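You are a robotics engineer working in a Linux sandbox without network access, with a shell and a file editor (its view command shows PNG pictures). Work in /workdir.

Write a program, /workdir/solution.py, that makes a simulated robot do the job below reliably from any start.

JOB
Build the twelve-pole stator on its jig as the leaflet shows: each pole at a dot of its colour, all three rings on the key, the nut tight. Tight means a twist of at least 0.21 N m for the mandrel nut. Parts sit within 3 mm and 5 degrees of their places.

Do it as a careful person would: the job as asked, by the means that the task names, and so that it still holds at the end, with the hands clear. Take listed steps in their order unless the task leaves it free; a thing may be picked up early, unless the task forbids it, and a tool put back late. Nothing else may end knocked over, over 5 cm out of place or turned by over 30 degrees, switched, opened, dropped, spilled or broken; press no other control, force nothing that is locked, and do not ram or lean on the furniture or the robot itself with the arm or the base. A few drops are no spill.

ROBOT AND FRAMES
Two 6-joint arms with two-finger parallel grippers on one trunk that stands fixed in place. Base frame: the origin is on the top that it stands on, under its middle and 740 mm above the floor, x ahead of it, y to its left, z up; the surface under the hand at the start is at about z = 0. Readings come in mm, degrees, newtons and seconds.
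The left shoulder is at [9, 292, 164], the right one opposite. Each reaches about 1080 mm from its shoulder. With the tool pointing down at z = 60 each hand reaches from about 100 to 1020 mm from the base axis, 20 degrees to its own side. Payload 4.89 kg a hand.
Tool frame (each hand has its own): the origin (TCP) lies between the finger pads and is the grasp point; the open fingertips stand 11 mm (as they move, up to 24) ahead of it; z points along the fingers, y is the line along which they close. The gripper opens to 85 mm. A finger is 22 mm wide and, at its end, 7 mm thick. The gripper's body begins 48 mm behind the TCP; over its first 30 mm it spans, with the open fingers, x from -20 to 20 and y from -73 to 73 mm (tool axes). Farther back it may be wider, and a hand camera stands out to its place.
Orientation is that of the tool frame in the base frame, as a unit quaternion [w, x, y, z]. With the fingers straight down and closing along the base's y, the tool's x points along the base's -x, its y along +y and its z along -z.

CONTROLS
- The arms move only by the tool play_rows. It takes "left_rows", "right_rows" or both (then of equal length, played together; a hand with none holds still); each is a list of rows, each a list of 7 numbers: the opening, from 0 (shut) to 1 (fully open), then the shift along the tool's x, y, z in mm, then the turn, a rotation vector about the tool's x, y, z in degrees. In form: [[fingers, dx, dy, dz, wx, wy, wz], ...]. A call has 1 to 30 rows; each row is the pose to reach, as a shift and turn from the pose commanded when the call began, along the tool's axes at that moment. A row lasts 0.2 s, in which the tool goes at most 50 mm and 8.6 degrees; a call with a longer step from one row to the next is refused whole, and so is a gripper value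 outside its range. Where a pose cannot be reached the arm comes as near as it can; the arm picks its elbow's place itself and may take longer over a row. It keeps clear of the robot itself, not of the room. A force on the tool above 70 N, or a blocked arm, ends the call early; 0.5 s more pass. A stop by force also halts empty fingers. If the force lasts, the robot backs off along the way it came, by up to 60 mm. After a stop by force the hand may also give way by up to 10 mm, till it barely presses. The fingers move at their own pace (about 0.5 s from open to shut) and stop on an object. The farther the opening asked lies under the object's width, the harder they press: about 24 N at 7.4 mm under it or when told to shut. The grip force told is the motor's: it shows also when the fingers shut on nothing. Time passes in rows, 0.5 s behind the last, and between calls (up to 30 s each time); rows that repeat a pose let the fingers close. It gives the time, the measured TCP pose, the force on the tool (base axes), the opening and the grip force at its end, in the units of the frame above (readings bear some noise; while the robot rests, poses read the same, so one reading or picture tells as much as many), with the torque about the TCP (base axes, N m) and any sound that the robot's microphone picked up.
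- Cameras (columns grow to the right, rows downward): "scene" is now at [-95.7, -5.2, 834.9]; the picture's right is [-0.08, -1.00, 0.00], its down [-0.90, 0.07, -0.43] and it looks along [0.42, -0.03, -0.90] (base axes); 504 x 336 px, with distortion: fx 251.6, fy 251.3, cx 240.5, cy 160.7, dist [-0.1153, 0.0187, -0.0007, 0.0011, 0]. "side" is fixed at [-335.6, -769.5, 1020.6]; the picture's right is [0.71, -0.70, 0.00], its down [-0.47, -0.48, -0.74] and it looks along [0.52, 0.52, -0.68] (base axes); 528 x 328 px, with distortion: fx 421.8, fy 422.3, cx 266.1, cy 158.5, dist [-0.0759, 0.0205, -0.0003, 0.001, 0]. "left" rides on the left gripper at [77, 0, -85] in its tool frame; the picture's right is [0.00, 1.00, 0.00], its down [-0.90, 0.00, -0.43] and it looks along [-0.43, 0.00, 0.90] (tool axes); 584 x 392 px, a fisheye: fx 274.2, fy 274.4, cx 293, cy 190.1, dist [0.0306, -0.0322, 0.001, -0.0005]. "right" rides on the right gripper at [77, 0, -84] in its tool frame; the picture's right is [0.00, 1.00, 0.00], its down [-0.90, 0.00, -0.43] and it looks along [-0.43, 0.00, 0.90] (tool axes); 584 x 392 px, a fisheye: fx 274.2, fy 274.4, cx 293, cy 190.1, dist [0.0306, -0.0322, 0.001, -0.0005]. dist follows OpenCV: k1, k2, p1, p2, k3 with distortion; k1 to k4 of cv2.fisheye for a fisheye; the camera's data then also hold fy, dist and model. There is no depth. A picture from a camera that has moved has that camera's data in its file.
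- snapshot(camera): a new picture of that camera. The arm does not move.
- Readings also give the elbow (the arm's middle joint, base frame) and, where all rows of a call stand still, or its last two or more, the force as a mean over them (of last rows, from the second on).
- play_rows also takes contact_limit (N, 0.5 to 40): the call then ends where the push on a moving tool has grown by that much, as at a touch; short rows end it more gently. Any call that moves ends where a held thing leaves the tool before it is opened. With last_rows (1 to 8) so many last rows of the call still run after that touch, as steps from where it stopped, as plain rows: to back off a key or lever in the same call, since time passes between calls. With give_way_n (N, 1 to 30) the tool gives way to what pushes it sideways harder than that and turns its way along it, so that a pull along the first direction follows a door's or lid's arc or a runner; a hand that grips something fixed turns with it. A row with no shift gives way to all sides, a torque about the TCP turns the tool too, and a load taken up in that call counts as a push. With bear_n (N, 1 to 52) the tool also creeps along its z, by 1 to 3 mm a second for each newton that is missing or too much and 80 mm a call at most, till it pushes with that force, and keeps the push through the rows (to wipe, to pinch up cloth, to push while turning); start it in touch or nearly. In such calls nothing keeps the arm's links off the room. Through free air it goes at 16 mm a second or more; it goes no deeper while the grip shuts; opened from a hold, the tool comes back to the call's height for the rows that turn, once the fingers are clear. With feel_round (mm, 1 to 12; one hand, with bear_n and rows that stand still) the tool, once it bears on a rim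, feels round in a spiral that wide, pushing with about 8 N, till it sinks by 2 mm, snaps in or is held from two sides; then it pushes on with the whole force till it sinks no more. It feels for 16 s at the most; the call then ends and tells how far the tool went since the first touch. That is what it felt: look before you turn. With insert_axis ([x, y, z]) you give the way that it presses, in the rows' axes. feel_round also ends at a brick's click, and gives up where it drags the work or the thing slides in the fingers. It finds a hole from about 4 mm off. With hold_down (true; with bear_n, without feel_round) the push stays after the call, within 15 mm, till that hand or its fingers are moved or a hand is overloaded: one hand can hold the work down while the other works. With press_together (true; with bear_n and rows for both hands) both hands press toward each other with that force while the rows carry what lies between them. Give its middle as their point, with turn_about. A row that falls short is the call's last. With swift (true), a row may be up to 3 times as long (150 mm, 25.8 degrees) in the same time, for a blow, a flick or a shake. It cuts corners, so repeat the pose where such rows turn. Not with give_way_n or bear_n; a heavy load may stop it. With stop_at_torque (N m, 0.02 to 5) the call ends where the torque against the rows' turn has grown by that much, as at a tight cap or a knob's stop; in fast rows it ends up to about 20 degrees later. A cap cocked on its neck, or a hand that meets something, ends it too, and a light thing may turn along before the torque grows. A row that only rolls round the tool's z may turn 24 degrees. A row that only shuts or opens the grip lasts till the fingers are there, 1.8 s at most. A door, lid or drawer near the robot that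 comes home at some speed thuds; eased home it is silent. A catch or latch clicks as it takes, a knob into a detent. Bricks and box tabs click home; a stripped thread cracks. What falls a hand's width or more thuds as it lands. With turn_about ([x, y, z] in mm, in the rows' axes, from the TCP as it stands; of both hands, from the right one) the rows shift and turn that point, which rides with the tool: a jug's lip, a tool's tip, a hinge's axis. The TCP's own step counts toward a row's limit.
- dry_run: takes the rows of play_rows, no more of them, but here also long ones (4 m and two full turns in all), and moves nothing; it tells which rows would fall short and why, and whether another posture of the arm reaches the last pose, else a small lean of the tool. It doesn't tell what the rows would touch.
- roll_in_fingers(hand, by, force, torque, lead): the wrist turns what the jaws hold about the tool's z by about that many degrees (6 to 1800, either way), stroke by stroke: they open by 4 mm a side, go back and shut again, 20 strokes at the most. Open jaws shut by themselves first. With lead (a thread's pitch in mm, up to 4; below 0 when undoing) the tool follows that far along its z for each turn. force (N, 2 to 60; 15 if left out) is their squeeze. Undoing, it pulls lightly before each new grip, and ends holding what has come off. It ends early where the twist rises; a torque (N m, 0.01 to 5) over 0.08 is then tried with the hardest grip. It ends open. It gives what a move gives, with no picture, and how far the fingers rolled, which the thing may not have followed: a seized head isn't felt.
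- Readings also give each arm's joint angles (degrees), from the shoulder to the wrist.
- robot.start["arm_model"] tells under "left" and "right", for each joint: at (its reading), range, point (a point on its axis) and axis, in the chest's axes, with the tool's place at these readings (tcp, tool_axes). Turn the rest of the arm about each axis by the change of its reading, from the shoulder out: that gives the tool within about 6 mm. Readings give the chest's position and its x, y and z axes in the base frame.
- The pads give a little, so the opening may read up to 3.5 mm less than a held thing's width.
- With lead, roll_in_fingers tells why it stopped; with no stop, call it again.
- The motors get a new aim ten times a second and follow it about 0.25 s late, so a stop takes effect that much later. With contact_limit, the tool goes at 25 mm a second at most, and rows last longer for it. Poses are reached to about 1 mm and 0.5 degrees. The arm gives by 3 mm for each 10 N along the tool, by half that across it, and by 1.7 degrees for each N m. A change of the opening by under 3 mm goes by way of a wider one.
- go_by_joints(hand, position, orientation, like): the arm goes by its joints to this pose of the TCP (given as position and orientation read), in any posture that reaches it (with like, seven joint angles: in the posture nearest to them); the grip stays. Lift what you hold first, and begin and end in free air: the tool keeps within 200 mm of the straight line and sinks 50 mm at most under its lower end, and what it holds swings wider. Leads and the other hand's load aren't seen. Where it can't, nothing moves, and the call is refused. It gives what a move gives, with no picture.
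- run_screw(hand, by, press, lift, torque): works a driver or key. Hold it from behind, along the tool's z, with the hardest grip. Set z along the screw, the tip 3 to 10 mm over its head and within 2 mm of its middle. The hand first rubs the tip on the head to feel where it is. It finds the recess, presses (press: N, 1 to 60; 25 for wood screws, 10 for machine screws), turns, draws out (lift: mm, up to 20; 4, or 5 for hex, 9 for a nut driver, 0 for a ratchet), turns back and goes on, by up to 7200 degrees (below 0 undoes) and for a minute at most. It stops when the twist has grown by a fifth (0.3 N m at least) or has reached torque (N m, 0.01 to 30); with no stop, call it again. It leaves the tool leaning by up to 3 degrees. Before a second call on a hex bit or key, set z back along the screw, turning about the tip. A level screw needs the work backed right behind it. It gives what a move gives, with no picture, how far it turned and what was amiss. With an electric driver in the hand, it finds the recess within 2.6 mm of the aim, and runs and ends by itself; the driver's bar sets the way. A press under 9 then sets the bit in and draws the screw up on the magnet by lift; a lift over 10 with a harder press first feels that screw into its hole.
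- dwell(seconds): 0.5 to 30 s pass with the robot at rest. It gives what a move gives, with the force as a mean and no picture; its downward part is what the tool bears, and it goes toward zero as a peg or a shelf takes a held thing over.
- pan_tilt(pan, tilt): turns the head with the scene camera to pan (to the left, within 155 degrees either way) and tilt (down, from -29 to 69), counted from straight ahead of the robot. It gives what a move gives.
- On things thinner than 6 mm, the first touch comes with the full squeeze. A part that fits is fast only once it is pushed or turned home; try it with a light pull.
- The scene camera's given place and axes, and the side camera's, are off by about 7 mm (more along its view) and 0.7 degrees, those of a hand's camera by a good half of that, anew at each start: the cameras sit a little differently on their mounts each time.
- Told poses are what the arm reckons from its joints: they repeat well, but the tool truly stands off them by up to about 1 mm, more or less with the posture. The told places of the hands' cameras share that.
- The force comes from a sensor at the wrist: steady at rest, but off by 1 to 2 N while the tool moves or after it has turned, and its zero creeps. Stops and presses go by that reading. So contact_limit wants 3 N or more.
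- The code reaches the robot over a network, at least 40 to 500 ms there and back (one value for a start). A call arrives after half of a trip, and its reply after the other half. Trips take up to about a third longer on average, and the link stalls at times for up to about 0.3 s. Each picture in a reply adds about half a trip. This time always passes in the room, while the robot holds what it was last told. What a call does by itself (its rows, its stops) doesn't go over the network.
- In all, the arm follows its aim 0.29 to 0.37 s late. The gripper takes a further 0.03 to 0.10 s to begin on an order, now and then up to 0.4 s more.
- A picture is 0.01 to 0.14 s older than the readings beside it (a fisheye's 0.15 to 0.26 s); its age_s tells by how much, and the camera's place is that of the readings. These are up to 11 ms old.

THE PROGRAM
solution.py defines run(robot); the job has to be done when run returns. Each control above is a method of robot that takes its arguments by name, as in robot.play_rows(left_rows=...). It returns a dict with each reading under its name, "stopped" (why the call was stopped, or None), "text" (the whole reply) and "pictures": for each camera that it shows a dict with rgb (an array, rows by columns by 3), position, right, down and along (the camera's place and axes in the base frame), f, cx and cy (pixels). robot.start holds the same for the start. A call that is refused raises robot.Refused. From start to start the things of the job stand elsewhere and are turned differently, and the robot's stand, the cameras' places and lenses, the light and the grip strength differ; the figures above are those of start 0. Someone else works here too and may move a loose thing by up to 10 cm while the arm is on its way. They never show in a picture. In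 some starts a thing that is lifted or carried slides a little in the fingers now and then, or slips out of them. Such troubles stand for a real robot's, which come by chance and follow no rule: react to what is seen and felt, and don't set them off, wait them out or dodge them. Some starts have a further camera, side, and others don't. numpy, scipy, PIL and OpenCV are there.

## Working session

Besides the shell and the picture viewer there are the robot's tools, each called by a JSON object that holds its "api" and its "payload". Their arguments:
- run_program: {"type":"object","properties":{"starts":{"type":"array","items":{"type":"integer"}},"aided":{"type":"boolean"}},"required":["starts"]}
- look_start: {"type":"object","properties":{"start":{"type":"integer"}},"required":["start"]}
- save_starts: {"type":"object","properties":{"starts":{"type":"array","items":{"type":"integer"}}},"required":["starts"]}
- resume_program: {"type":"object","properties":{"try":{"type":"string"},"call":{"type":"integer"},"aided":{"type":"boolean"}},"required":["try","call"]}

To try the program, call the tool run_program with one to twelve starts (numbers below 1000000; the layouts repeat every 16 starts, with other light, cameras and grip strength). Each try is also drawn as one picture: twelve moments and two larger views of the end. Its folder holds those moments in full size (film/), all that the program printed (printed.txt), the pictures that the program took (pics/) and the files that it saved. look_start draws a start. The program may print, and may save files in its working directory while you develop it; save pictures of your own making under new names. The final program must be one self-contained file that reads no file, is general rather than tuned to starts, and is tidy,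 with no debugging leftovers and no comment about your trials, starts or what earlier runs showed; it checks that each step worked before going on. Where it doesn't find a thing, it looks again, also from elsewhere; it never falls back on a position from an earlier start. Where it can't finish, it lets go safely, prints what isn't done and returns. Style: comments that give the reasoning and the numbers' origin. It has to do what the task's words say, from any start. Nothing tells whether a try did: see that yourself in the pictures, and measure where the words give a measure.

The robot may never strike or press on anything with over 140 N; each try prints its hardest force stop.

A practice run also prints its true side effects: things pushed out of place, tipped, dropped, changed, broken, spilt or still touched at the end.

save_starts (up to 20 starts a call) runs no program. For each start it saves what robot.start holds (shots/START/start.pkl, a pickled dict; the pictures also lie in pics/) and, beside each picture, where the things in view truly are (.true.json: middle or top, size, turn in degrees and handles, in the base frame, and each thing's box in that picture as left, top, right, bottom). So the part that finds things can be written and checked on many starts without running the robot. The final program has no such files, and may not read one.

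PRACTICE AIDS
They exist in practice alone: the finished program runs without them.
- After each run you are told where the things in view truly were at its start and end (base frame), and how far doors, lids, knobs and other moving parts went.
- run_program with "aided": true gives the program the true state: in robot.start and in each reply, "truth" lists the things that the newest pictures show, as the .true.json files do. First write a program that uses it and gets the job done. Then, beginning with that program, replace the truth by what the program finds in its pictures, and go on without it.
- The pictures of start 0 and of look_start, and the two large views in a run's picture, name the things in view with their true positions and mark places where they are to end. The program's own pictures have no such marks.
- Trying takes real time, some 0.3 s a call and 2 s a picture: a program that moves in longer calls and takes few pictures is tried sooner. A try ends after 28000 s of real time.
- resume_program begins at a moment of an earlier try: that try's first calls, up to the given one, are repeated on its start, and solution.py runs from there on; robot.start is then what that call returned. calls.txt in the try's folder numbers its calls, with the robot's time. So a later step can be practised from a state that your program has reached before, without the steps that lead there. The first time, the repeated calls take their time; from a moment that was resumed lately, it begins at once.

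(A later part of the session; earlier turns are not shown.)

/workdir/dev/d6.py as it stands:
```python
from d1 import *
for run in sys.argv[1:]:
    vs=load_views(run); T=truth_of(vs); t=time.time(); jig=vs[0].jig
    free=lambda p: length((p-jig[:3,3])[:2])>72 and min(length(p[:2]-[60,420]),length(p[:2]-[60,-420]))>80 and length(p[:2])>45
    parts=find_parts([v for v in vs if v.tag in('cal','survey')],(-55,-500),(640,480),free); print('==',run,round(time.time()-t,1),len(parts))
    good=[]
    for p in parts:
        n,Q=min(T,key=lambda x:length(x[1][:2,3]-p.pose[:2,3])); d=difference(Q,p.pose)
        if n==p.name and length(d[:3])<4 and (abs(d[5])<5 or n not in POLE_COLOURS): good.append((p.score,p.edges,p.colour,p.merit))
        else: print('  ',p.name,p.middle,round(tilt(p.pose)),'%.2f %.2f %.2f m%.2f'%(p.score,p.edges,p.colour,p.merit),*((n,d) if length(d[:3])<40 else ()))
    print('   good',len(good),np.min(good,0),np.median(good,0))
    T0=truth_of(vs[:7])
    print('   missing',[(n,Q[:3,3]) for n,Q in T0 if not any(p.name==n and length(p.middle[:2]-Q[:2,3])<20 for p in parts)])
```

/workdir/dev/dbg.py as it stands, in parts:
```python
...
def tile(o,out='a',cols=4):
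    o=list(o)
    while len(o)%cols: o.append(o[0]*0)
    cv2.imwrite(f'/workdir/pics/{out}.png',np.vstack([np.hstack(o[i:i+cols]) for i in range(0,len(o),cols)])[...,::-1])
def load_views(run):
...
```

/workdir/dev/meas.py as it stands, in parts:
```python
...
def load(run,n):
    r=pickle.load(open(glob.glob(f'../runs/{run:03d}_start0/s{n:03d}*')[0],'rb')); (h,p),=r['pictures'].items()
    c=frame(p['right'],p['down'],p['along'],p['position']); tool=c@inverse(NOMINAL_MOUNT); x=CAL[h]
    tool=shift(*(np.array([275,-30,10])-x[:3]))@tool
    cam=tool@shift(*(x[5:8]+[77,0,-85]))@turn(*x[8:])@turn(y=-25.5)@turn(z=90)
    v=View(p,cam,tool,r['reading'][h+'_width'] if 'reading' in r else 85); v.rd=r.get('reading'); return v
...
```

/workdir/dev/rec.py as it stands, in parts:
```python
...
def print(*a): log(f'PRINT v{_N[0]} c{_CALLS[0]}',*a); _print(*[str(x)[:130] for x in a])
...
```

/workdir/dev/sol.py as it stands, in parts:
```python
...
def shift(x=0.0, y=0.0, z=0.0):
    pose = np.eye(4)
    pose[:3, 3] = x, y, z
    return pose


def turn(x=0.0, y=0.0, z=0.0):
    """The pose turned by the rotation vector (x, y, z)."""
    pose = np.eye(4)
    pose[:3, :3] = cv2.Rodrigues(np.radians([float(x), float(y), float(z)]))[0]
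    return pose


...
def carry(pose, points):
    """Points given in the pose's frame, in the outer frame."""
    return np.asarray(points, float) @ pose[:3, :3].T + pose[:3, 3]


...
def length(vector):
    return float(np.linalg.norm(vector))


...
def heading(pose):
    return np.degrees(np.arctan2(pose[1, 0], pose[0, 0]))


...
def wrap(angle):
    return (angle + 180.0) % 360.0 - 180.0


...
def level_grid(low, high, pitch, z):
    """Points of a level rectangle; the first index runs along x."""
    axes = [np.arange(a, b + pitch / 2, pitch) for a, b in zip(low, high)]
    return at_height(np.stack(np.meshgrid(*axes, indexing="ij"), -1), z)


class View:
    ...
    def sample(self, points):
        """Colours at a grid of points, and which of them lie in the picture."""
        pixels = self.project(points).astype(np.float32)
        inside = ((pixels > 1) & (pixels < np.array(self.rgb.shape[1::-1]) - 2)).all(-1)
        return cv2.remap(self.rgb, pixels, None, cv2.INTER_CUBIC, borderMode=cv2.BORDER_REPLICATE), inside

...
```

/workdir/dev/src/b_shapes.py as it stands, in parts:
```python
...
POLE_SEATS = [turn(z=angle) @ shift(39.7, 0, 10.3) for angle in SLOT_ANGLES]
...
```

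```bash
cd /workdir/dev && cat d8.py | head -50; (OMP_NUM_THREADS=1 timeout 500 python3 d8.py 007_start0 007_start4 > /tmp/d8.txt 2>&1 &) ; OMP_NUM_THREADS=1 timeout 500 python3 d6.py 007_start0 2>&1 | tail -30; sleep 20; cat /tmp/d8.txt
```

```text
from d3 import *
import sol
for run in sys.argv[1:]:
    E=[];t0=time.time()
    for n,P,g,t in pairs(run):
        if n not in POLE_COLOURS: continue
        made=[]
        class Q(Part):
            def __init__(s,*a,**k): super().__init__(*a,**k); made.append(s)
        sol.Part=Q
        p=locate(n,P[:3,3]+[3,-2,0],10,g,True); sol.Part=Part
        d=difference(P@shift(0,0,21),p.pose@shift(0,0,21)); riv=max([m.merit for m in made if apart(m.pose,p.pose)[1]>20],default=0)
        row=np.array([*d,p.score,p.edges,p.colour,p.merit,riv,made[0].merit])
        if t['tilt'] or length(d[:3])>2.5 or length(d[3:])>3 or riv>.8*p.merit: print('  ',run[9:],g[0].n,len(g),n,t['tilt'],row)
        if not t['tilt']: E.append(row)
    print(run,len(E),round(time.time()-t0),'mean',np.mean(E,0),'\n     sd',np.std(E,0)[:6],'min',np.min(E,0)[6:10],'max riv',np.max(E,0)[10].round(2))
Traceback (most recent call last):
  File "/workdir/dev/d6.py", line 3, in <module>
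    vs=load_views(run); T=truth_of(vs); t=time.time(); jig=vs[0].jig
  File "/workdir/dev/dbg.py", line 26, in load_views
    v.screens=[block(*b,v.tool) for b in gripper_boxes(v.opening)[:-1]]+FIXTURES+[rod((60,y,0),(60,y,170),62) for y in (420,-420)]+[leaf]
                                                                        ^^^^^^^^
NameError: name 'FIXTURES' is not defined
Traceback (most recent call last):
  File "/workdir/dev/d8.py", line 5, in <module>
    for n,P,g,t in pairs(run):
                   ~~~~~^^^^^
  File "/workdir/dev/d3.py", line 4, in pairs
    vs=load_views(run)
  File "/workdir/dev/dbg.py", line 26, in load_views
    v.screens=[block(*b,v.tool) for b in gripper_boxes(v.opening)[:-1]]+FIXTURES+[rod((60,y,0),(60,y,170),62) for y in (420,-420)]+[leaf]
                                                                        ^^^^^^^^
NameError: name 'FIXTURES' is not defined
```

```bash
cd /workdir/dev && cat dbg.py && sed -i 's/+FIXTURES+/+MAST+/' dbg.py && grep -l FIXTURES *.py; (OMP_NUM_THREADS=1 timeout 500 python3 d8.py 007_start0 007_start4 > /tmp/d8.txt 2>&1 &) ; OMP_NUM_THREADS=1 timeout 500 python3 d6.py 007_start0 2>&1 | tail -30; sleep 20; cat /tmp/d8.txt
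```

```text
from sol import *
import pickle,glob,time,sys,os
np.set_printoptions(precision=2,suppress=True,linewidth=170)
def overlay(shape,pose,view,px=400,text='',r=1.15):
    m=carry(pose,shape.middle); p=Patch(view,m,px,2*r*shape.radius/px)
    f=shape.tone[shape.draw(inverse(p.camera)@pose,p.focal,px)]
    e=(f!=np.roll(f,1,0))|(f!=np.roll(f,1,1))
    im=(255*(np.clip(p.rgb,0,255)/255)**.7); im[e]=im[e]*.4+np.array([0,255,255])*.6
    g=np.isfinite(p.screen); im[(g!=np.roll(g,1,0))|(g!=np.roll(g,1,1))]=(255,0,255)
    im=im.astype(np.uint8); cv2.putText(im,text,(3,14),0,.45,(255,255,255),3); cv2.putText(im,text,(3,14),0,.45,(160,0,0),1); return im
def tile(o,out='a',cols=4):
    o=list(o)
    while len(o)%cols: o.append(o[0]*0)
    cv2.imwrite(f'/workdir/pics/{out}.png',np.vstack([np.hstack(o[i:i+cols]) for i in range(0,len(o),cols)])[...,::-1])
def load_views(run):
    folder=sorted(glob.glob(f'/workdir/runs/{run}*'))[0]; out=[]
    for f in sorted(glob.glob(folder+'/v*.pkl')):
        d=pickle.load(open(f,'rb')); v=View.__new__(View); v.__dict__.update(d); v.raw=d['rgb']; v.rgb=balanced(d['rgb'].astype(np.float32))
        v.tag=os.path.basename(f)[5:-4]; v.n=int(os.path.basename(f)[1:4])
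        m=f'{folder}/mount_{v.hand}.pkl'
        if os.path.exists(m):
            mount,v.jig=pickle.load(open(m,'rb'))
            if v.tag=='cal': v.camera=v.tool@mount
        if 'screens' not in d:
            if not out: st=pickle.load(open(f'/workdir/shots/{int(folder.split("start")[1])}/start.pkl','rb')); leaf=leaflet_block(find_leaflet(Cell.fixed_view(st['pictures']['scene'])))
            v.screens=[block(*b,v.tool) for b in gripper_boxes(v.opening)[:-1]]+FIXTURES+[rod((60,y,0),(60,y,170),62) for y in (420,-420)]+[leaf]
        out.append(v)
    return out
def true_pose(t):
    name={'mandrel nut':'nut','slotted hub':'hub','locking flange':'flange'}.get(t['name'],t['name'].replace(' pole',''))
    s=SHAPES[name]; h={'terminal ring':18,'star ring':10,'flange':18}.get(name,s.height)
    P=shift(*t['centre'])@turn(z=t['yaw']+(0 if s is POLE else 90))@shift(1.18 if s is POLE else 0,0,-h/2)
    return name,P
== 007_start0 20.7 17
   yellow [283.45  92.68  20.54] 56 2.13 0.75 1.02 m1.09 yellow [-17.66  -0.36   8.73  -0.47  56.21  -0.95]
   blue [ 257.45 -309.67   17.93] 2 1.55 0.49 0.67 m0.51 blue [-2.77  1.44 -7.06  0.73  1.44  0.13]
   nut [ 376.21 -399.73    8.74] 3 2.26 0.76 1.00 m1.37
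   good 14 [1.4  0.53 0.66 0.61] [1.69 0.62 0.91 0.87]
   missing []
```

```bash
cd /workdir/dev && sleep 100; cat /tmp/d8.txt; cat tg.py; OMP_NUM_THREADS=1 timeout 400 python3 tg.py 0 11 2>&1 | tail -40
```

```text
   0 15 2 yellow 56 [-0.61 -0.35 -1.25 -0.28 56.9  -0.35  2.13  0.76  1.02  1.11  0.68  0.02]
007_start0 11 32 mean [-0.08  0.24 -0.51  0.35  0.29  0.03  1.66  0.65  0.9   0.88  0.31  0.87] 
     sd [0.29 0.27 0.39 0.36 0.39 0.41] min [1.11 0.48 0.76 0.45] max riv 0.62
   4 13 1 blue 0 [-3.27  0.9  -5.49  3.07  7.75  0.42  1.8   0.66  0.89  0.95  0.18  0.95]
   4 47 2 blue 5 [-0.68 -0.22 -0.5  -0.84 -5.29 -0.1   1.27  0.69  0.88  0.7   0.28  0.68]
007_start4 11 36 mean [-0.37  0.06 -0.77  0.14  0.84  0.07  1.73  0.66  0.93  0.92  0.31  0.91] 
     sd [0.98 0.56 1.55 1.02 2.2  0.36] min [1.35 0.62 0.85 0.68] max riv 0.55
from dbg import *
import json
class R: pass
def setup(s):
    r=R(); r.start=pickle.load(open(f'../shots/{s}/start.pkl','rb')); j=Job(r); c=j.cell
    c.jig=shift(*{2:(225,-30),13:(225,-30),8:(275,20),10:(275,20),15:(275,20)}.get(s,(275,-30)))@turn(z=180); c.fixtures+=walls(c.jig)
    for a in c.arms: a.jig=c.jig; a.joints=parked(10.); a.parked_at=10.
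    th={}
    for f in glob.glob(f'../shots/{s}/pics/*.true.json'):
        for t in json.load(open(f))['things']: th[(t['name'],tuple(t['centre']))]=t
    for t in th.values():
        p=Part.__new__(Part); p.name,p.pose=true_pose(t); p.shape=SHAPES[p.name]
        if t['tilt']>30: p.pose=shift(283.5,92.9,20)@turn(z=84)@turn(y=56)@shift(z=-20.7)
        j.bench.parts.append(p)
    return j
if __name__=='__main__':
  for s in map(int,sys.argv[1:]):
    j=setup(s); b=j.bench; t0=time.time()
    for p in b.parts:
        t=time.time(); pl=next(b.plans(p,b.arms_for(p.middle),STEPS[p.name]),None)
        if pl is None: print(s,p.name,p.middle,'NONE',round(time.time()-t,1)); continue
        a,g=pl
        if slant(g.pose)>1 or not g.fit_to_build or g.opening-g.width<10 or time.time()-t>5: print(s,p.name,p.middle,a.hand,g.pose[:3,3],round(slant(g.pose)),round(slant(p.pose@g.pose)),g.width,g.opening,g.fit_to_build,round(time.time()-t,1))
    print(s,'time',round(time.time()-t0))
0 yellow [283.5  92.9  20. ] right [-0.08  0.   34.09] 30 26 25.0 36.0 False 0.3
0 red [126.8  -55.86  21.  ] left [ 0.    5.19 56.27] 15 15 20.6 26.6 True 0.4
0 time 5
11 red [ 194.83 -219.86   25.  ] left [-0.   -0.   56.95] 0 0 20.6 26.6 True 0.4
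11 blue [57.55 86.04 21.  ] right [ 9.5 -0.  31.8] 0 0 25.0 36.0 False 0.2
11 time 6
```

{"api": "run_program", "payload": {"starts": [0,9,11], "aided": true}}

```text
start 0: the program ran to its end; ended at 1805 s after 927 calls; force stops 0; side effects: none; picture: runs/016_start0/film.png
truly, at the start (base frame, mm): slotted hub middle [316.0, 361.0, 10.0], turned -127.0 degrees; red pole middle [299.0, -254.0, 25.0], turned 178.0 degrees; yellow pole middle [292.0, 255.0, 25.0], turned -150.0 degrees; blue pole middle [266.0, 155.0, 25.0], turned -82.0 degrees; red pole middle [131.0, -134.0, 21.0], turned -60.0 degrees; yellow pole middle [283.0, 92.0, 21.0], turned 84.0 degrees; blue pole middle [256.0, -309.0, 25.0], turned -157.0 degrees; red pole middle [126.0, -55.0, 21.0], turned -47.0 degrees; yellow pole middle [307.0, 205.0, 25.0], turned -180.0 degrees; blue pole middle [299.0, -429.0, 21.0], turned 113.0 degrees; red pole middle [94.0, 266.0, 21.0], turned -90.0 degrees; yellow pole middle [175.0, -268.0, 21.0], turned -118.0 degrees; blue pole middle [312.0, -200.0, 25.0], turned 8.0 degrees; locking flange middle [419.0, -71.0, 9.0], turned -124.0 degrees; star ring middle [428.0, -178.0, 5.0], turned -104.0 degrees; terminal ring middle [492.0, -301.0, 9.0], turned 168.0 degrees
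truly, at the end (base frame, mm): slotted hub middle [275.0, -30.0, 28.0], turned 92.0 degrees; red pole middle [238.0, -40.0, 31.0], turned -167.0 degrees; yellow pole middle [248.0, -58.0, 31.0], turned -137.0 degrees; blue pole middle [266.0, -68.0, 31.0], turned -104.0 degrees; red pole middle [312.0, -18.0, 31.0], turned 16.0 degrees; yellow pole middle [247.0, -3.0, 31.0], turned 134.0 degrees; blue pole middle [237.0, -20.0, 31.0], turned 165.0 degrees; red pole middle [286.0, -67.0, 31.0], turned -75.0 degrees; yellow pole middle [302.0, -2.0, 31.0], turned 44.0 degrees; blue pole middle [284.0, 8.0, 31.0], turned 77.0 degrees; red pole middle [264.0, 7.0, 31.0], turned 106.0 degrees; yellow pole middle [303.0, -56.0, 31.0], turned -46.0 degrees; blue pole middle [313.0, -38.0, 31.0], turned -9.0 degrees; locking flange middle [275.0, -30.0, 47.0], turned 90.0 degrees; star ring middle [275.0, -30.0, 59.0], turned 90.0 degrees; terminal ring middle [275.0, -30.0, 73.0], turned 90.0 degrees
blue: the seat can't be seen
blue: no grip on it is in reach
blue: the seat can't be seen
The stator is built and its nut is tight.

start 9: the program ran to its end; ended at 1005 s after 566 calls; force stops 0; side effects: none; picture: runs/016_start9/film.png
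truly, at the start (base frame, mm): slotted hub middle [393.0, 3.0, 10.0], turned 144.0 degrees; red pole middle [289.0, -253.0, 25.0], turned -65.0 degrees; yellow pole middle [371.0, 338.0, 21.0], turned 65.0 degrees; blue pole middle [310.0, 178.0, 25.0], turned 67.0 degrees; red pole middle [180.0, -167.0, 22.0], turned -56.0 degrees; yellow pole middle [417.0, 127.0, 25.0], turned -165.0 degrees; blue pole middle [68.0, -285.0, 21.0], turned 131.0 degrees; red pole middle [351.0, 110.0, 25.0], turned -165.0 degrees; yellow pole middle [401.0, 187.0, 25.0], turned -165.0 degrees; blue pole middle [271.0, -324.0, 25.0], turned -130.0 degrees; red pole middle [124.0, 318.0, 21.0], turned -96.0 degrees; yellow pole middle [122.0, -255.0, 21.0], turned 11.0 degrees; blue pole middle [307.0, -203.0, 25.0], turned 180.0 degrees; locking flange middle [160.0, 220.0, 9.0], turned 7.0 degrees; star ring middle [450.0, -108.0, 5.0], turned -147.0 degrees; terminal ring middle [477.0, -249.0, 9.0], turned 108.0 degrees
truly, at the end (base frame, mm): slotted hub middle [275.0, -30.0, 28.0], turned 90.0 degrees; red pole middle [285.0, -68.0, 31.0], turned -74.0 degrees; yellow pole middle [247.0, -57.0, 31.0], turned -136.0 degrees; blue pole middle [310.0, 178.0, 25.0], turned 67.0 degrees; red pole middle [265.0, 8.0, 31.0], turned 105.0 degrees; yellow pole middle [398.0, 184.0, 13.0], turned -150.0 degrees; blue pole middle [68.0, -285.0, 21.0], turned 131.0 degrees; red pole middle [237.0, -40.0, 31.0], turned -165.0 degrees; yellow pole middle [247.0, -2.0, 31.0], turned 135.0 degrees; blue pole middle [271.0, -324.0, 25.0], turned -130.0 degrees; red pole middle [313.0, -20.0, 31.0], turned 15.0 degrees; yellow pole middle [302.0, -2.0, 31.0], turned 46.0 degrees;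 blue pole middle [307.0, -203.0, 25.0], turned 180.0 degrees; locking flange middle [160.0, 220.0, 9.0], turned 7.0 degrees; star ring middle [450.0, -108.0, 5.0], turned -147.0 degrees; terminal ring middle [477.0, -249.0, 9.0], turned 108.0 degrees
yellow: stopped in row 9 (left hand): the held thing left the tool
yellow: stopped in row 1 (left hand): the held thing left the tool
Stopped: there is no place to set a part down.
Not built in: 1 x yellow pole, 4 x blue pole, 1 x flange, 1 x star ring, 1 x terminal ring, 1 x nut

start 11: the program ran to its end; ended at 1768 s after 975 calls; force stops 0; side effects: none; picture: runs/016_start11/film.png
truly, at the start (base frame, mm): slotted hub middle [424.0, 235.0, 10.0], turned 105.0 degrees; red pole middle [196.0, -220.0, 25.0], turned 173.0 degrees; yellow pole middle [299.0, 286.0, 25.0], turned -180.0 degrees; blue pole middle [57.0, 85.0, 21.0], turned 62.0 degrees; red pole middle [175.0, -157.0, 25.0], turned -86.0 degrees; yellow pole middle [299.0, 147.0, 25.0], turned 5.0 degrees; blue pole middle [262.0, -360.0, 21.0], turned -53.0 degrees; red pole middle [130.0, -65.0, 21.0], turned -62.0 degrees; yellow pole middle [316.0, 214.0, 25.0], turned 24.0 degrees; blue pole middle [428.0, -357.0, 21.0], turned 1.0 degrees; red pole middle [210.0, 300.0, 25.0], turned -83.0 degrees; yellow pole middle [148.0, -214.0, 25.0], turned 50.0 degrees; blue pole middle [338.0, -256.0, 21.0], turned -159.0 degrees; locking flange middle [404.0, 83.0, 9.0], turned 93.0 degrees; star ring middle [456.0, -74.0, 5.0], turned 174.0 degrees; terminal ring middle [447.0, -282.0, 9.0], turned -178.0 degrees
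truly, at the end (base frame, mm): slotted hub middle [275.0, -30.0, 28.0], turned 93.0 degrees; red pole middle [263.0, 8.0, 31.0], turned 109.0 degrees; yellow pole middle [249.0, -58.0, 31.0], turned -133.0 degrees; blue pole middle [267.0, -68.0, 31.0], turned -100.0 degrees; red pole middle [238.0, -42.0, 31.0], turned -159.0 degrees; yellow pole middle [301.0, -1.0, 31.0], turned 49.0 degrees; blue pole middle [314.0, -38.0, 31.0], turned -12.0 degrees; red pole middle [287.0, -67.0, 31.0], turned -74.0 degrees; yellow pole middle [304.0, -56.0, 31.0], turned -45.0 degrees; blue pole middle [283.0, 9.0, 31.0], turned 79.0 degrees; red pole middle [313.0, -18.0, 31.0], turned 18.0 degrees; yellow pole middle [246.0, -3.0, 31.0], turned 138.0 degrees; blue pole middle [237.0, -22.0, 31.0], turned 169.0 degrees; locking flange middle [275.0, -30.0, 47.0], turned 90.0 degrees; star ring middle [275.0, -30.0, 59.0], turned 90.0 degrees; terminal ring middle [275.0, -30.0, 73.0], turned 90.0 degrees
blue: the seat can't be seen
blue: no grip on it is in reach
The stator is built and its nut is tight.
```

```bash
cd /workdir/runs && cat 016_start0/log.txt | grep -v "lower\|dots" | cut -c1-190
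```

```text
left [-2.2  -1.14 -0.47 -0.1  -0.12  0.08] [274.9  -29.82   0.32] 179.96
right [ 5.18  1.9  -1.11 -0.18 -0.08  0.03] [275.13 -29.94   0.62] 179.95
stock 18 yell 283,93 t56 m1.1; red 299,-254 t1 m0.9; red 94,265 t0 m0.7; red 127,-56 t0 m1.2; yell 291,254 t1 m0.9; yell 306,205 t1 m0.7; blue 299,-428 t2 m0.9; red 131,-135 t3 m0.8; blue 31
INSPECT v24 c86 cpu43 right hub [316.15 361.58  10.61] -38 0 true slotted hub [316.0, 361.0, 10.0] y-127.0 t0
  grasp c96 [ 0.12 -0.21 24.21] slant 0 0 57.9 69.0 True
  held 0.3 [ 0.  -0.   0.   0.  -0.1 -0. ] [1.29 0.52 1.  ]
  trueheld v25 [-0.26  0.17  0.39] yaw 0 tilt 0 57.9
  press 0.0 [-1.48 -1.5   8.23]
  sight hub [-0.1 -0.3  0.1] [2.06 0.55 1.  ] T [  1.3   0.1 -11.3] yaw -90 t0 26
INSPECT v29 c128 cpu51 left red [126.71 -55.78  20.8 ] -47 0 true red pole [126.0, -55.0, 21.0] y-47.0 t0
  grasp c138 [ 0.    5.18 56.41] slant 15 15 20.8 26.6 True
  held 0.1 [ 0.1 -0.4 -0.1 -0.4 -0.2 -0.1] [1.64 0.64 0.87]
  trueheld v30 [0.04 0.02 0.38] yaw 0 tilt 0 20.8
  press -0.0 [-1.41  1.97  7.61]
  sight red [ 0.3 -0.9 -0.2] [0.7  0.39 0.58] T [ 0.3  1.1 -0.3] yaw 5 t0 31
  sight red [ 0.3 -0.9 -0.2] [0.7  0.39 0.58] T [ 0.3  1.1 -0.3] yaw 5 t0 31
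INSPECT v34 c169 cpu59 right red [ 298.36 -253.9    25.46] 177 0 true red pole [299.0, -254.0, 25.0] y178.0 t0
  grasp c179 [-0.   -0.25 57.11] slant 0 0 20.8 31.6 True
  held 1.0 [ 0.1  0.1 -0.   0.5 -0.4 -0.5] [1.46 0.54 0.77]
  trueheld v35 [-0.42  0.18  0.19] yaw 0 tilt 0 20.8
  press 0.1 [-0.6  -1.46  7.79]
  sight red [ 1.1 -0.1 -1. ] [1.22 0.51 0.6 ] T [ 0.9 -0.1 -0.6] yaw -1 t0 36
  sight red [ 1.1 -0.1 -1. ] [1.22 0.51 0.6 ] T [ 0.9 -0.1 -0.6] yaw -1 t0 36
INSPECT v39 c210 cpu66 left red [ 131.26 -134.58   20.5 ] -60 0 true red pole [131.0, -134.0, 21.0] y-60.0 t0
  grasp c224 [-0.   -0.09 57.05] slant 0 0 20.8 31.6 True
  held 0.3 [ 0.2  0.2 -0.   0.7 -0.3 -0.8] [1.04 0.57 0.84]
  trueheld v40 [-0.52 -0.26 -0.95] yaw 0 tilt 0 20.8
  press 0.1 [-1.28  1.5   7.76]
  sight red [ 0.8  0.1 -0.5] [1.   0.58 0.83] T [ 0.8 -0.3 -0.3] yaw 0 t0 41
  sight red [ 0.8  0.1 -0.5] [1.   0.58 0.83] T [ 0.8 -0.3 -0.3] yaw 0 t0 41
INSPECT v44 c257 cpu73 right red [ 94.32 264.82  21.77] -91 0 true red pole [94.0, 266.0, 21.0] y-90.0 t0
  unreachable [ 94.31 264.81  58.02] (row 5: the arm would meet the other arm; short by 7.0 mm and 0.0 degrees; another posture of the arm reaches 
  grasp c271 [-0.   -0.23 57.3 ] slant 0 0 20.8 31.6 True
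  held 0.1 [-0.  -0.1 -0.  -0.2  0.1  0.1] [0.92 0.51 0.76]
  trueheld v45 [-0.11 -0.34 -0.01] yaw 0 tilt 0 20.8
  press -0.2 [-0.63 -1.97  7.67]
  sight red [ 0.5 -0.8 -0.4] [1.24 0.56 0.76] T [ 0.7 -0.  -0.6] yaw 0 t0 46
  sight red [ 0.5 -0.8 -0.4] [1.24 0.56 0.76] T [ 0.7 -0.  -0.6] yaw 0 t0 46
INSPECT v49 c300 cpu80 right yellow [283.47  92.79  21.29] 83 56 true yellow pole [283.0, 92.0, 21.0] y84.0 t56
  grasp c312 [-0.56  0.   54.14] slant 45 12 22.7 33.6 False
  set down c321 [ -85.72 -361.09   13.26]
INSPECT v52 c333 cpu87 left yellow [399.05 120.77  20.47] 84 0 true yellow pole [399.0, 120.0, 21.0] y83.0 t0
  grasp c345 [-0.   -0.31 57.36] slant 0 0 20.8 31.6 True
  held 0.0 [-0.1  0.2 -0.1  1.   0.3  0.2] [1.35 0.69 0.64]
  trueheld v53 [-0.22 -0.34 -0.06] yaw 0 tilt 0 20.8
  press 0.2 [-1.04  1.19  8.56]
  sight yell [0.2 0.1 2.4] [1.08 0.53 0.65] T [ 0.2  0.8 -0.3] yaw 1 t0 54
  sight yell [0.2 0.1 2.4] [1.08 0.53 0.65] T [ 0.2  0.8 -0.3] yaw 1 t0 54
  sight red [0.5 0.4 1.1] [1.05 0.54 0.87] T [ 0.7 -0.  -0.6] yaw 0 t0 54
INSPECT v57 c376 cpu95 right yellow [290.94 254.03  25.65] -150 0 true yellow pole [292.0, 255.0, 25.0] y-150.0 t0
  grasp c386 [ 0.    0.05 56.92] slant 0 0 20.8 31.6 True
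  held 0.3 [ 0.2  0.5 -0.   2.9 -0.3 -1.3] [1.2  0.6  0.68]
  trueheld v58 [0.07 0.22 0.48] yaw 0 tilt 0 20.8
  press -0.1 [-1.3  -1.58  8.35]
  sight yell [ 0.5 -0.9 -2.7] [1.03 0.5  0.79] T [ 0.5 -0.7 -0.6] yaw -2 t0 59
  sight yell [ 0.5 -0.9 -2.7] [1.03 0.5  0.79] T [ 0.5 -0.7 -0.6] yaw -2 t0 59
  sight red [ 0.1 -0.6 -1. ] [1.26 0.52 0.72] T [ 0.7 -1.1  0.4] yaw -1 t4 59
INSPECT v62 c415 cpu101 left yellow [ 174.45 -269.34   20.92] -119 0 true yellow pole [175.0, -268.0, 21.0] y-118.0 t0
  grasp c427 [ 0.    0.08 57.3 ] slant 0 0 20.8 31.6 True
  held 0.4 [-0.   0.3 -0.   2.1  0.   0.1] [1.24 0.7  0.83]
  trueheld v63 [ 0.24  0.06 -0.1 ] yaw 0 tilt 0 20.8
  press -0.1 [-0.94  1.82  7.43]
  sight yell [-0.1 -0.6  0.3] [0.97 0.51 0.93] T [ 0.6 -0.7 -0.3] yaw 0 t0 64
  sight yell [-0.1 -0.6  0.3] [0.97 0.51 0.93] T [ 0.6 -0.7 -0.3] yaw 0 t0 64
  sight red [-0.1  1.   0.2] [0.9  0.42 0.52] T [ 0.7 -1.1 -0.3] yaw -4 t0 64
INSPECT v67 c456 cpu109 right yellow [305.66 205.04  25.99] 179 0 true yellow pole [307.0, 205.0, 25.0] y-180.0 t0
  grasp c468 [ 0.    0.05 57.19] slant 0 0 20.8 31.6 True
  held 1.1 [-0.1  0.3 -0.   0.9  0.2  0.4] [1.76 0.68 0.71]
  trueheld v68 [-0.57 -0.3   0.91] yaw 0 tilt 0 20.8
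  press 0.2 [-1.8  -1.68  9.35]
  sight yell [ 0.3 -0.6 -1.3] [1.14 0.62 0.95] T [ 0.2 -0.6 -0.6] yaw -1 t0 69
  sight yell [ 0.3 -0.6 -1.3] [1.14 0.62 0.95] T [ 0.2 -0.6 -0.6] yaw -1 t0 69
  sight red [ 0.5 -0.6 -0.6] [1.15 0.53 0.89] T [ 0.8 -0.3  0.7] yaw -1 t3 69
INSPECT v72 c495 cpu116 right blue [265.87 153.77  25.56] -82 0 true blue pole [266.0, 155.0, 25.0] y-82.0 t0
  grasp c505 [-0.   -0.48 57.04] slant 0 0 20.8 31.6 True
  held 1.4 [-0.   0.6 -0.   1.6 -0.   0.6] [1.03 0.56 0.32]
  trueheld v73 [-0.17  0.37  0.07] yaw 0 tilt 0 20.8
  press 0.1 [-2.    2.3   8.35]
  sight blue [ 0.6 -2.2 -0.8] [0.99 0.44 0.31] T [ 0.9  0.1 -0.6] yaw 3 t0 74
PRINT v75 c524 blue: the seat can't be seen
stock 8 blue 313,-200 t1 m0.8; flan 420,-71 t1 m1.0; star 429,-179 t0 m1.9; blue 299,-428 t2 m0.9; blue 255,-310 t2 m0.4; nut 375,-399 t3 m1.3; term 492,-301 t1 m1.5; flan -86,-361 t7 m0.2
comb v80 blue [(array([261., -69.,  31.]), 14, np.float64(0.17)), (array([ 313., -200.,   23.]), 1, np.float64(0.81)), (array([ 299., -428.,   20.]), 2, np.float64(0.9)), (array([ 255., -310
INSPECT v82 c547 cpu146 left blue [264.86 -69.25  30.1 ] -102 0 true blue pole [265.0, -68.0, 31.0] y-102.0 t0
PRINT v82 c547 blue: no grip on it is in reach
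  press -0.0 [-1.53  2.19  7.53]
  sight blue [ 0.4 -2.   0.4] [0.95 0.42 0.44] T [ 0.9  0.4 -0.3] yaw 3 t0 82
  sight blue [ 0.4 -2.   0.4] [0.95 0.42 0.44] T [ 0.9  0.4 -0.3] yaw 3 t0 82
  sight red [-0.3 -2.2 -2.1] [0.7  0.38 0.52] T [ 1.2  0.9 -0.3] yaw 2 t0 82
  sight yell [-0.1 -0.5 -0.1] [1.12 0.49 0.88] T [-0.2 -0.  -0.6] yaw 0 t0 82
INSPECT v85 c564 cpu153 left blue [ 297.97 -427.84   20.4 ] 114 0 true blue pole [299.0, -429.0, 21.0] y113.0 t0
  grasp c574 [-0.   -0.   56.78] slant 0 0 20.8 31.6 True
  held 0.7 [-0.1  0.3  0.   0.7  0.3  0. ] [1.36 0.68 0.58]
  trueheld v86 [-0.04 -0.18 -0.58] yaw 0 tilt 0 20.8
  press 0.2 [-1.45  1.96  8.27]
  sight blue [-0.  -0.2  0.2] [0.92 0.55 0.71] T [-0.3 -0.2 -0.3] yaw 0 t0 87
  sight blue [-0.  -0.2  0.2] [0.92 0.55 0.71] T [-0.3 -0.2 -0.3] yaw 0 t0 87
  sight red [ 0.1 -2.9 -4.2] [0.85 0.4  0.6 ] T [ 0.7 -0.  -0.6] yaw -1 t0 87
  sight yell [-0.1 -0.5 -2.2] [1.19 0.58 0.94] T [ 0.2 -0.6 -0.6] yaw -1 t0 87
  pinch 1.9 [ 0.65 -0.1  -0.1 ] T [ 0.7 -0.  -0.6] yaw -4 t1
  turned 1.9 [ 0.43 -0.1  -0.2 ] T [ 0.7 -0.  -0.6] yaw 0 t1
PRINT v88 c604 blue: the seat can't be seen
stock 7 flan 419,-71 t1 m0.9; blue 313,-200 t1 m0.8; star 429,-179 t0 m1.9; blue 255,-310 t2 m0.4; nut 375,-399 t3 m1.3; term 492,-301 t1 m1.5; flan -86,-361 t7 m0.2
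comb v93 blue [(array([285.,   9.,  31.]), 4, np.float64(0.33)), (array([ 313., -200.,   23.]), 1, np.float64(0.81)), (array([ 255., -310.,   25.]), 2, np.float64(0.35))] [([265.0, -68.0, 31
  press -0.0 [-1.44 -1.86  8.16]
  sight blue [-0.   0.4 -2.2] [0.98 0.56 0.72] T [-0.3  0.1 -0.6] yaw -2 t0 93
  sight blue [-0.   0.4 -2.2] [0.98 0.56 0.72] T [-0.3  0.1 -0.6] yaw -2 t0 93
  sight red [-0.2 -2.3 -3.6] [1.02 0.43 0.54] T [ 0.7 -0.  -0.6] yaw 0 t0 93
  sight yell [-0.1 -0.3 -2.5] [1.08 0.61 0.98] T [ 0.2 -0.6 -0.6] yaw -3 t0 93
  pinch 1.9 [0.72 1.45 0.42] T [-0.2  0.3 -0.6] yaw -3 t1
  turned 1.9 [ 0.31 -0.05  0.48] T [ 0.   1.2 -0.6] yaw 0 t1
  sight blue [0.3 0.4 0.8] [0.93 0.54 0.63] T [-0.3  0.1 -0.6] yaw -2 t0 94
  sight red [-0.2 -1.4 -4.9] [1.09 0.48 0.5 ] T [ 0.   1.2 -0.6] yaw 0 t0 94
  sight yell [-0.   0.1 -2.7] [1.11 0.56 0.96] T [-0.5  0.1 -0.6] yaw -3 t0 94
  pinch 1.9 [1.73 0.27 0.46] T [ 0.7 -0.  -0.6] yaw -4 t1
  turned 1.9 [2.6  1.31 0.42] T [ 0.3  2.2 -0.6] yaw 0 t1
  sight blue [ 0.7  0.6 -2.5] [0.92 0.56 0.54] T [ 0.4  1.3 -0.6] yaw -3 t0 95
  sight red [-0.2 -1.3 -3.1] [0.95 0.46 0.41] T [ 0.   1.2 -0.6] yaw 0 t0 95
  sight yell [0.3 4.1 1. ] [0.89 0.47 0.67] T [ 0.2  0.8 -0.6] yaw -1 t0 95
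  pinch 1.9 [1.58 1.23 0.  ] T [ 0.   1.2 -0.6] yaw -3 t1
  turned 1.9 [2.17 1.4  1.25] T [ 0.   1.2 -0.6] yaw 0 t1
  sight blue [ 0.8  0.6 -2.5] [0.95 0.57 0.57] T [ 0.4  1.3 -0.6] yaw -3 t0 96
  sight red [-1.8 -1.8 -2.6] [0.92 0.31 0.35] T [ 0.   1.2 -0.6] yaw 0 t0 96
  sight yell [ 0.2  3.6 -2.1] [0.91 0.48 0.67] T [ 0.2  0.8 -0.6] yaw -1 t0 96
INSPECT v99 c676 cpu191 right blue [ 312.69 -199.63   26.19] 8 0 true blue pole [312.0, -200.0, 25.0] y8.0 t0
  grasp c688 [-0.   -0.14 57.4 ] slant 0 0 20.8 31.6 True
  held 1.8 [ 0.2  0.4 -0.   1.  -0.3 -0.4] [1.18 0.67 0.46]
  trueheld v100 [-0.17  0.4   1.4 ] yaw 0 tilt 0 20.8
  press -0.0 [-1.28 -1.39  7.42]
  sight blue [ 0.5 -1.6 -6.2] [0.69 0.42 0.48] T [-0.6  0.8 -0.6] yaw 0 t0 101
  sight blue [ 0.5 -1.6 -6.2] [0.69 0.42 0.48] T [-0.6  0.8 -0.6] yaw 0 t0 101
  sight red [ -0.1  -2.4 -10.1] [0.9  0.47 0.65] T [ 0.1  0.9 -0.3] yaw -3 t0 101
  sight yell [ 0.1 -1.6 -7.7] [0.91 0.46 0.63] T [ 0.6  0.7 -0.3] yaw 0 t0 101
  pinch 2.9 [ 1.87 -3.72  0.79] T [ 0.6 -1.3 -0.3] yaw -8 t1
  turned 2.4 [-0.13 -4.45  0.4 ] T [ 0.4  1.8 -0.3] yaw 0 t0
  sight blue [-0.2 -0.1  0.3] [0.91 0.46 0.46] T [-0.1  3.  -0.6] yaw 5 t0 102
  sight red [-0.2 -0.9 -1.4] [0.78 0.43 0.6 ] T [ 0.4  1.8 -0.3] yaw 0 t0 102
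  sight yell [-0.   0.8 -0.6] [0.88 0.48 0.85] T [-0.1  1.4 -0.3] yaw -1 t0 102
INSPECT v105 c732 cpu197 left blue [ 255.2  -309.75   23.67] -157 0 true blue pole [256.0, -309.0, 25.0] y-157.0 t0
  grasp c742 [ 0.    0.23 57.52] slant 0 0 20.8 31.6 True
  held -0.3 [-0.   0.8  0.   2.   0.1 -0.4] [1.09 0.61 0.57]
  trueheld v106 [-0.34  0.32 -1.02] yaw 0 tilt 0 20.8
  press 0.1 [-1.04  1.34  7.42]
  sight blue [0.2 0.5 0.1] [1.02 0.59 0.56] T [ 0.6  0.3 -0.3] yaw 0 t0 107
  sight blue [0.2 0.5 0.1] [1.02 0.59 0.56] T [ 0.6  0.3 -0.3] yaw 0 t0 107
  sight red [-0.2  1.1  0.6] [0.63 0.41 0.89] T [-0.1  0.1 -0.6] yaw -2 t0 107
  sight yell [ 0.1  0.1 -1. ] [0.85 0.57 0.82] T [ 0.2  0.8 -0.3] yaw -1 t0 107
INSPECT v110 c771 cpu202 right flange [419.38 -70.97   8.99] -34 0 true locking flange [419.0, -71.0, 9.0] y-124.0 t0
  grasp c781 [ 0.   0.  32.5] slant 0 0 33.9 44.8 True
  held 0.6 [ 0.1  0.1 -0.   0.5  0.8  0. ] [1.01 0.58 1.  ]
  trueheld v111 [-0.16  0.19  0.4 ] yaw 0 tilt 0 33.9
  press -0.3 [-1.89 -1.09  9.18]
  sight flan [ 0.1 -0.   0. ] [1.58 0.93 1.  ] T [  1.3   0.1 -12.3] yaw -90 t0 112
INSPECT v115 c811 cpu207 right star ring [ 428.07 -177.68    5.  ] -14 0 true star ring [428.0, -178.0, 5.0] y-104.0 t0
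  grasp c821 [-0.22  0.   22.39] slant 0 0 54.1 65.0 True
  held 0.2 [ 0.1  0.  -0.1 -0.  -0.   0. ] [1.2  0.64 0.76]
  trueheld v116 [-0.16  0.24  0.71] yaw 0 tilt 0 54.1
  press -0.1 [-1.21 -1.76  8.56]
  sight star [ 0.2 -0.3 -0. ] [1.92 0.82 0.95] T [  1.3   0.1 -16.3] yaw -90 t0 117
INSPECT v120 c851 cpu212 right terminal ring [ 491.63 -300.65    4.72] -102 0 true terminal ring [492.0, -301.0, 9.0] y168.0 t0
  grasp c861 [-0.2   0.   21.25] slant 0 0 56.8 68.0 True
  held 0.0 [-0.   0.   0.1 -0.1  0.3 -0.2] [1.14 0.58 0.77]
  trueheld v121 [-0.02 -0.22  1.45] yaw 0 tilt 0 56.8
  press 0.8 [-2.11 -2.25 10.56]
  sight term [ 0.2 -0.   0.1] [1.18 0.66 0.56] T [  1.3   0.1 -12.3] yaw -90 t0 122
INSPECT v125 c893 cpu215 right nut [ 375.31 -399.35   11.99] 0 4 true red pole [286.0, -67.0, 31.0] y-75.0 t0
  grasp c903 [ 0.17  0.1  35.8 ] slant 0 3 29.6 40.6 True
  held 0.3 [-0.1  0.1 -0.1  0.3  0.6 -0. ] [1.09 0.59 1.  ]
  trueheld v126 [-0.04 -0.24 34.85] yaw 0 tilt 0 29.6
  roll [275.1 -30.  114.1] fingers rolled: 900.0|strokes: 6
  roll [275.8 -30.3 110.9] fingers rolled: 900.0|strokes: 7
  roll [275.  -30.5 109.3] fingers rolled: 681.0|strokes: 8|stopped: the twist at the wrist rose to the torque asked for
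  press 1.4 [-2.02 -2.42 10.54]
  sight nut [ 0.5  0.6 -0. ] [1.04 0.76 1.  ] T [  1.3   0.1 -20.3] yaw -90 t0 127
PRINT v128 c927 The stator is built and its nut is tight.
END cpu 217
```

```bash
cd /workdir/dev && cat sh.py && cat > s1.py <<'E'
from dbg import *
run=sys.argv[1]; vs={v.n:v for v in load_views(run)}
o=[]
for n in map(int,sys.argv[2:]):
    v=vs[n]; c=v.jig[:3,3]
    g=level_grid(c[:2]-65,c[:2]+65,130/699,51.7)[::-1,::-1]
    im=v.sample(g)[0]; im=(255*(np.clip(im,0,255)/255)**.7).astype(np.uint8); cv2.putText(im,str(n),(3,14),0,.5,(255,255,255),2); o.append(im)
tile(o,cols=2)
E
python3 s1.py 016_start0 31 74 87 101
```

```text
from dbg import *
V={v.n:v for v in load_views(sys.argv[1])}
o=[]
for n in sys.argv[2:]:
    v=V[int(n)]; im=(255*(v.raw/255.)**.7).astype(np.uint8).copy(); cv2.putText(im,f'{n} {v.tag}',(3,14),0,.5,(255,255,0),1); o.append(im)
tile(o,'a',2 if len(o)<5 else 3)
```

View /workdir/pics/a.png

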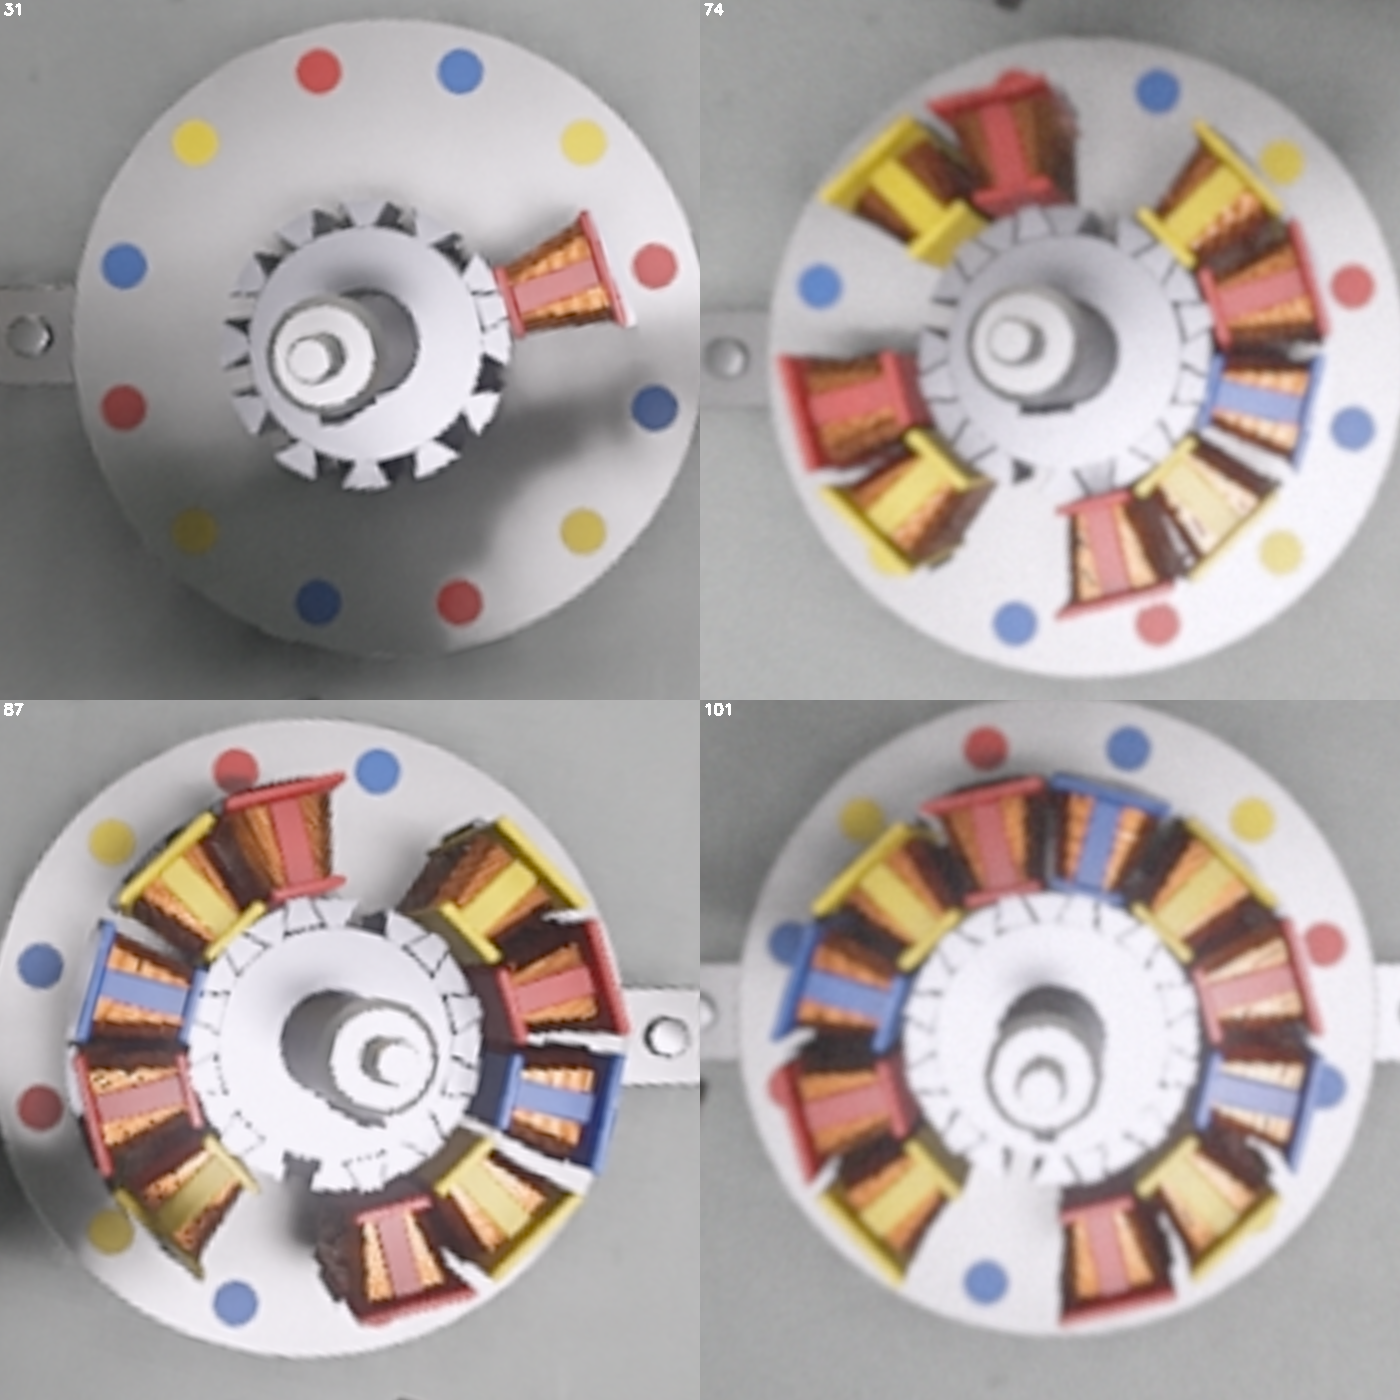

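```bash
cd /workdir/dev && cat > s2.py <<'E'
from dbg import *
for run in sys.argv[1:]:
    print(run); last=None
    for v in load_views(run):
        if not v.truth: continue
        J=shift(*np.round(v.jig[:2,3]/5)*5)@turn(z=180); row=[]
        for s in POLE_SEATS:
            m=carry(J@s,[-1.18,0,20.7]); t=min(v.truth,key=lambda t:length(t['centre']-m))
            row.append('    .' if length(t['centre']-m)>5 else f"{wrap(t['yaw']-heading(J@s)):3.0f}"+(f"/{t['tilt']}" if t['tilt'] else '  '))
        h=[t['yaw']-90 for t in v.truth if 'hub' in t['name']]
        s=''.join(row)+f' hub {h}'
        if s!=last and v.tag in('check_by_sight','bring_over') and s.count('.')<13: print(f'{v.n:3d} {v.tag[:5]}',s)
        last=s
E
python3 s2.py 016_start0 016_start11; python3 - <<'E'
import pickle,glob
d=pickle.load(open(sorted(glob.glob('/workdir/runs/016_start0/v059*'))[0],'rb'))
print([t for t in d['truth'] if t['tilt']])
E
```

```text
016_start0
 31 check     .    .    .  5      .    .    .    .    .    .    .    . hub [1.0]
 36 check  -1      .    .  5      .    .    .    .    .    .    .    . hub [0.0]
 41 check  -1      .    .  5      .    .  0      .    .    .    .    . hub [0.0]
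 46 check  -1      .    .  5      .    .  0      .    .  0      .    . hub [0.0]
 54 check  -1      .    .  5      .    .  0      .    .  0    1      . hub [0.0]
 59 check  -1/4 -2      . -3      .    . -1/6    .    . -1   -3      . hub [-1.0]
 64 check  -1   -2      . -4    0      . -1/3    .    . -1   -3      . hub [-1.0]
 69 check  -2/4  0      . -1/5 -1/6    . -1/3 -1      .  0/4  0/5    . hub [-1.0]
 74 check  -1/2  0    3    2   -1/3    . -1/2 -1      . -1/2  0/3    . hub [-1.0]
 82 check  -1/2  0    3    2   -1/3    . -1/1 -1      . -1/2  0/2    . hub [-1.0]
 87 check  -1   -1    3    2   -1      . -2   -1    0   -1    0      . hub [0.0]
 94 check  -1   -1    2    2   -2      . -3   -3   -2    0   -3      . hub [1.0]
 95 check  -2   -2    2    1    0      . -3   -1   -3    0   -3      . hub [2.0]
101 check  -2   -2    1    1    0    0   -3   -1   -2    1   -2      . hub [2.0]
102 check  -2   -2    1    0   -1    5    0   -2   -2    0   -2      . hub [3.0]
107 check  -2   -2    1    0   -1    6    1   -1   -1    1   -1   -0   hub [2.0]
112 check  -2   -2    1    0   -1    6    1   -1    2    1   -1   -0   hub [2.0]
016_start11
 31 check     .    .    .  0      .    .    .    .    .    .    .    . hub [1.0]
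 36 check   0      .    .  0      .    .    .    .    .    .    .    . hub [1.0]
 41 check   0      .    .  0      .    .  0      .    .    .    .    . hub [0.0]
 46 check   1      .    .  0      .    .  0      .    .  0      .    . hub [0.0]
 51 check   1      .    .  0      .    .  0    1      .  0      .    . hub [0.0]
 56 check   1      .    .  0    0      .  0    1      .  0      .    . hub [0.0]
 61 check  -1/5 -1      .  0/4  0/5    .  0/4  0/4    .  0/5    .    . hub [0.0]
 66 check  -1/3 -1      . -1/2  0/2    .  0/2  0/2    .  1/3  0      . hub [0.0]
 67 check  -1   -1      . -1    0      .  2    2      .  0    1      . hub [-1.0]
 72 check  -1   -1      . -1    0    0    2    2      .  0    1      . hub [-1.0]
 77 check  -1   -1      . -1    0    0    2    2      .  0    1    1   hub [-1.0]
 78 check   0   -1      . -1    0    0    2    2      . -1    0   -1   hub [0.0]
 79 check   0   -2      . -3   -1   -2    0    1      . -1    0   -1   hub [1.0]
 80 check   0   -3      . -3   -2   -2    0    0      . -2   -1   -2   hub [2.0]
 85 check   0   -3      . -3   -2   -2    0    0    0   -2   -1   -2   hub [1.0]
 86 check   0   -2      . -1    0   -1   -1   -3    0   -1   -1   -1   hub [3.0]
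 87 check   0   -2      . -1    0   -1    0   -2    0    0   -1   -1   hub [2.0]
 88 check   0   -2      .  0    0   -1    0   -2    0    0   -1   -1   hub [2.0]
 97 check   0   -2    0    0    0   -1    0   -2    0    0   -1   -1   hub [2.0]
106 check   2/5  0    0    0    0    3/5  3/4  3/3  3/4  3/4  3/3  4/4 hub [3.0]
107 check   2/3  0    0/2  0    0    3/3  3/3  3/2  3/3  3/3  3    3/3 hub [3.0]
108 check   2/2  0    0    0    0    3/2  3/2  3    3/2  3/2  3    3   hub [3.0]
109 check   2    0   -3    0    0    3    3    3    3    3    3    4   hub [3.0]
110 check   5    2   -2    0    0    3    3    4    4    4    3    4   hub [3.0]
115 check   6    2    5    1    0    3    3    4    4    4    3    4   hub [3.0]
[{'name': 'red pole', 'centre': [237.0, -39.0, 32.0], 'size': [30.0, 25.0, 42.0], 'yaw': -166.0, 'tilt': 4, 'foot_top_z': [10.0, 54.0]}, {'name': 'red pole', 'centre': [313.0, -21.0, 32.0], 'size': [30.0, 25.0, 42.0], 'yaw': 14.0, 'tilt': 6, 'foot_top_z': [9.0, 54.0]}]
```

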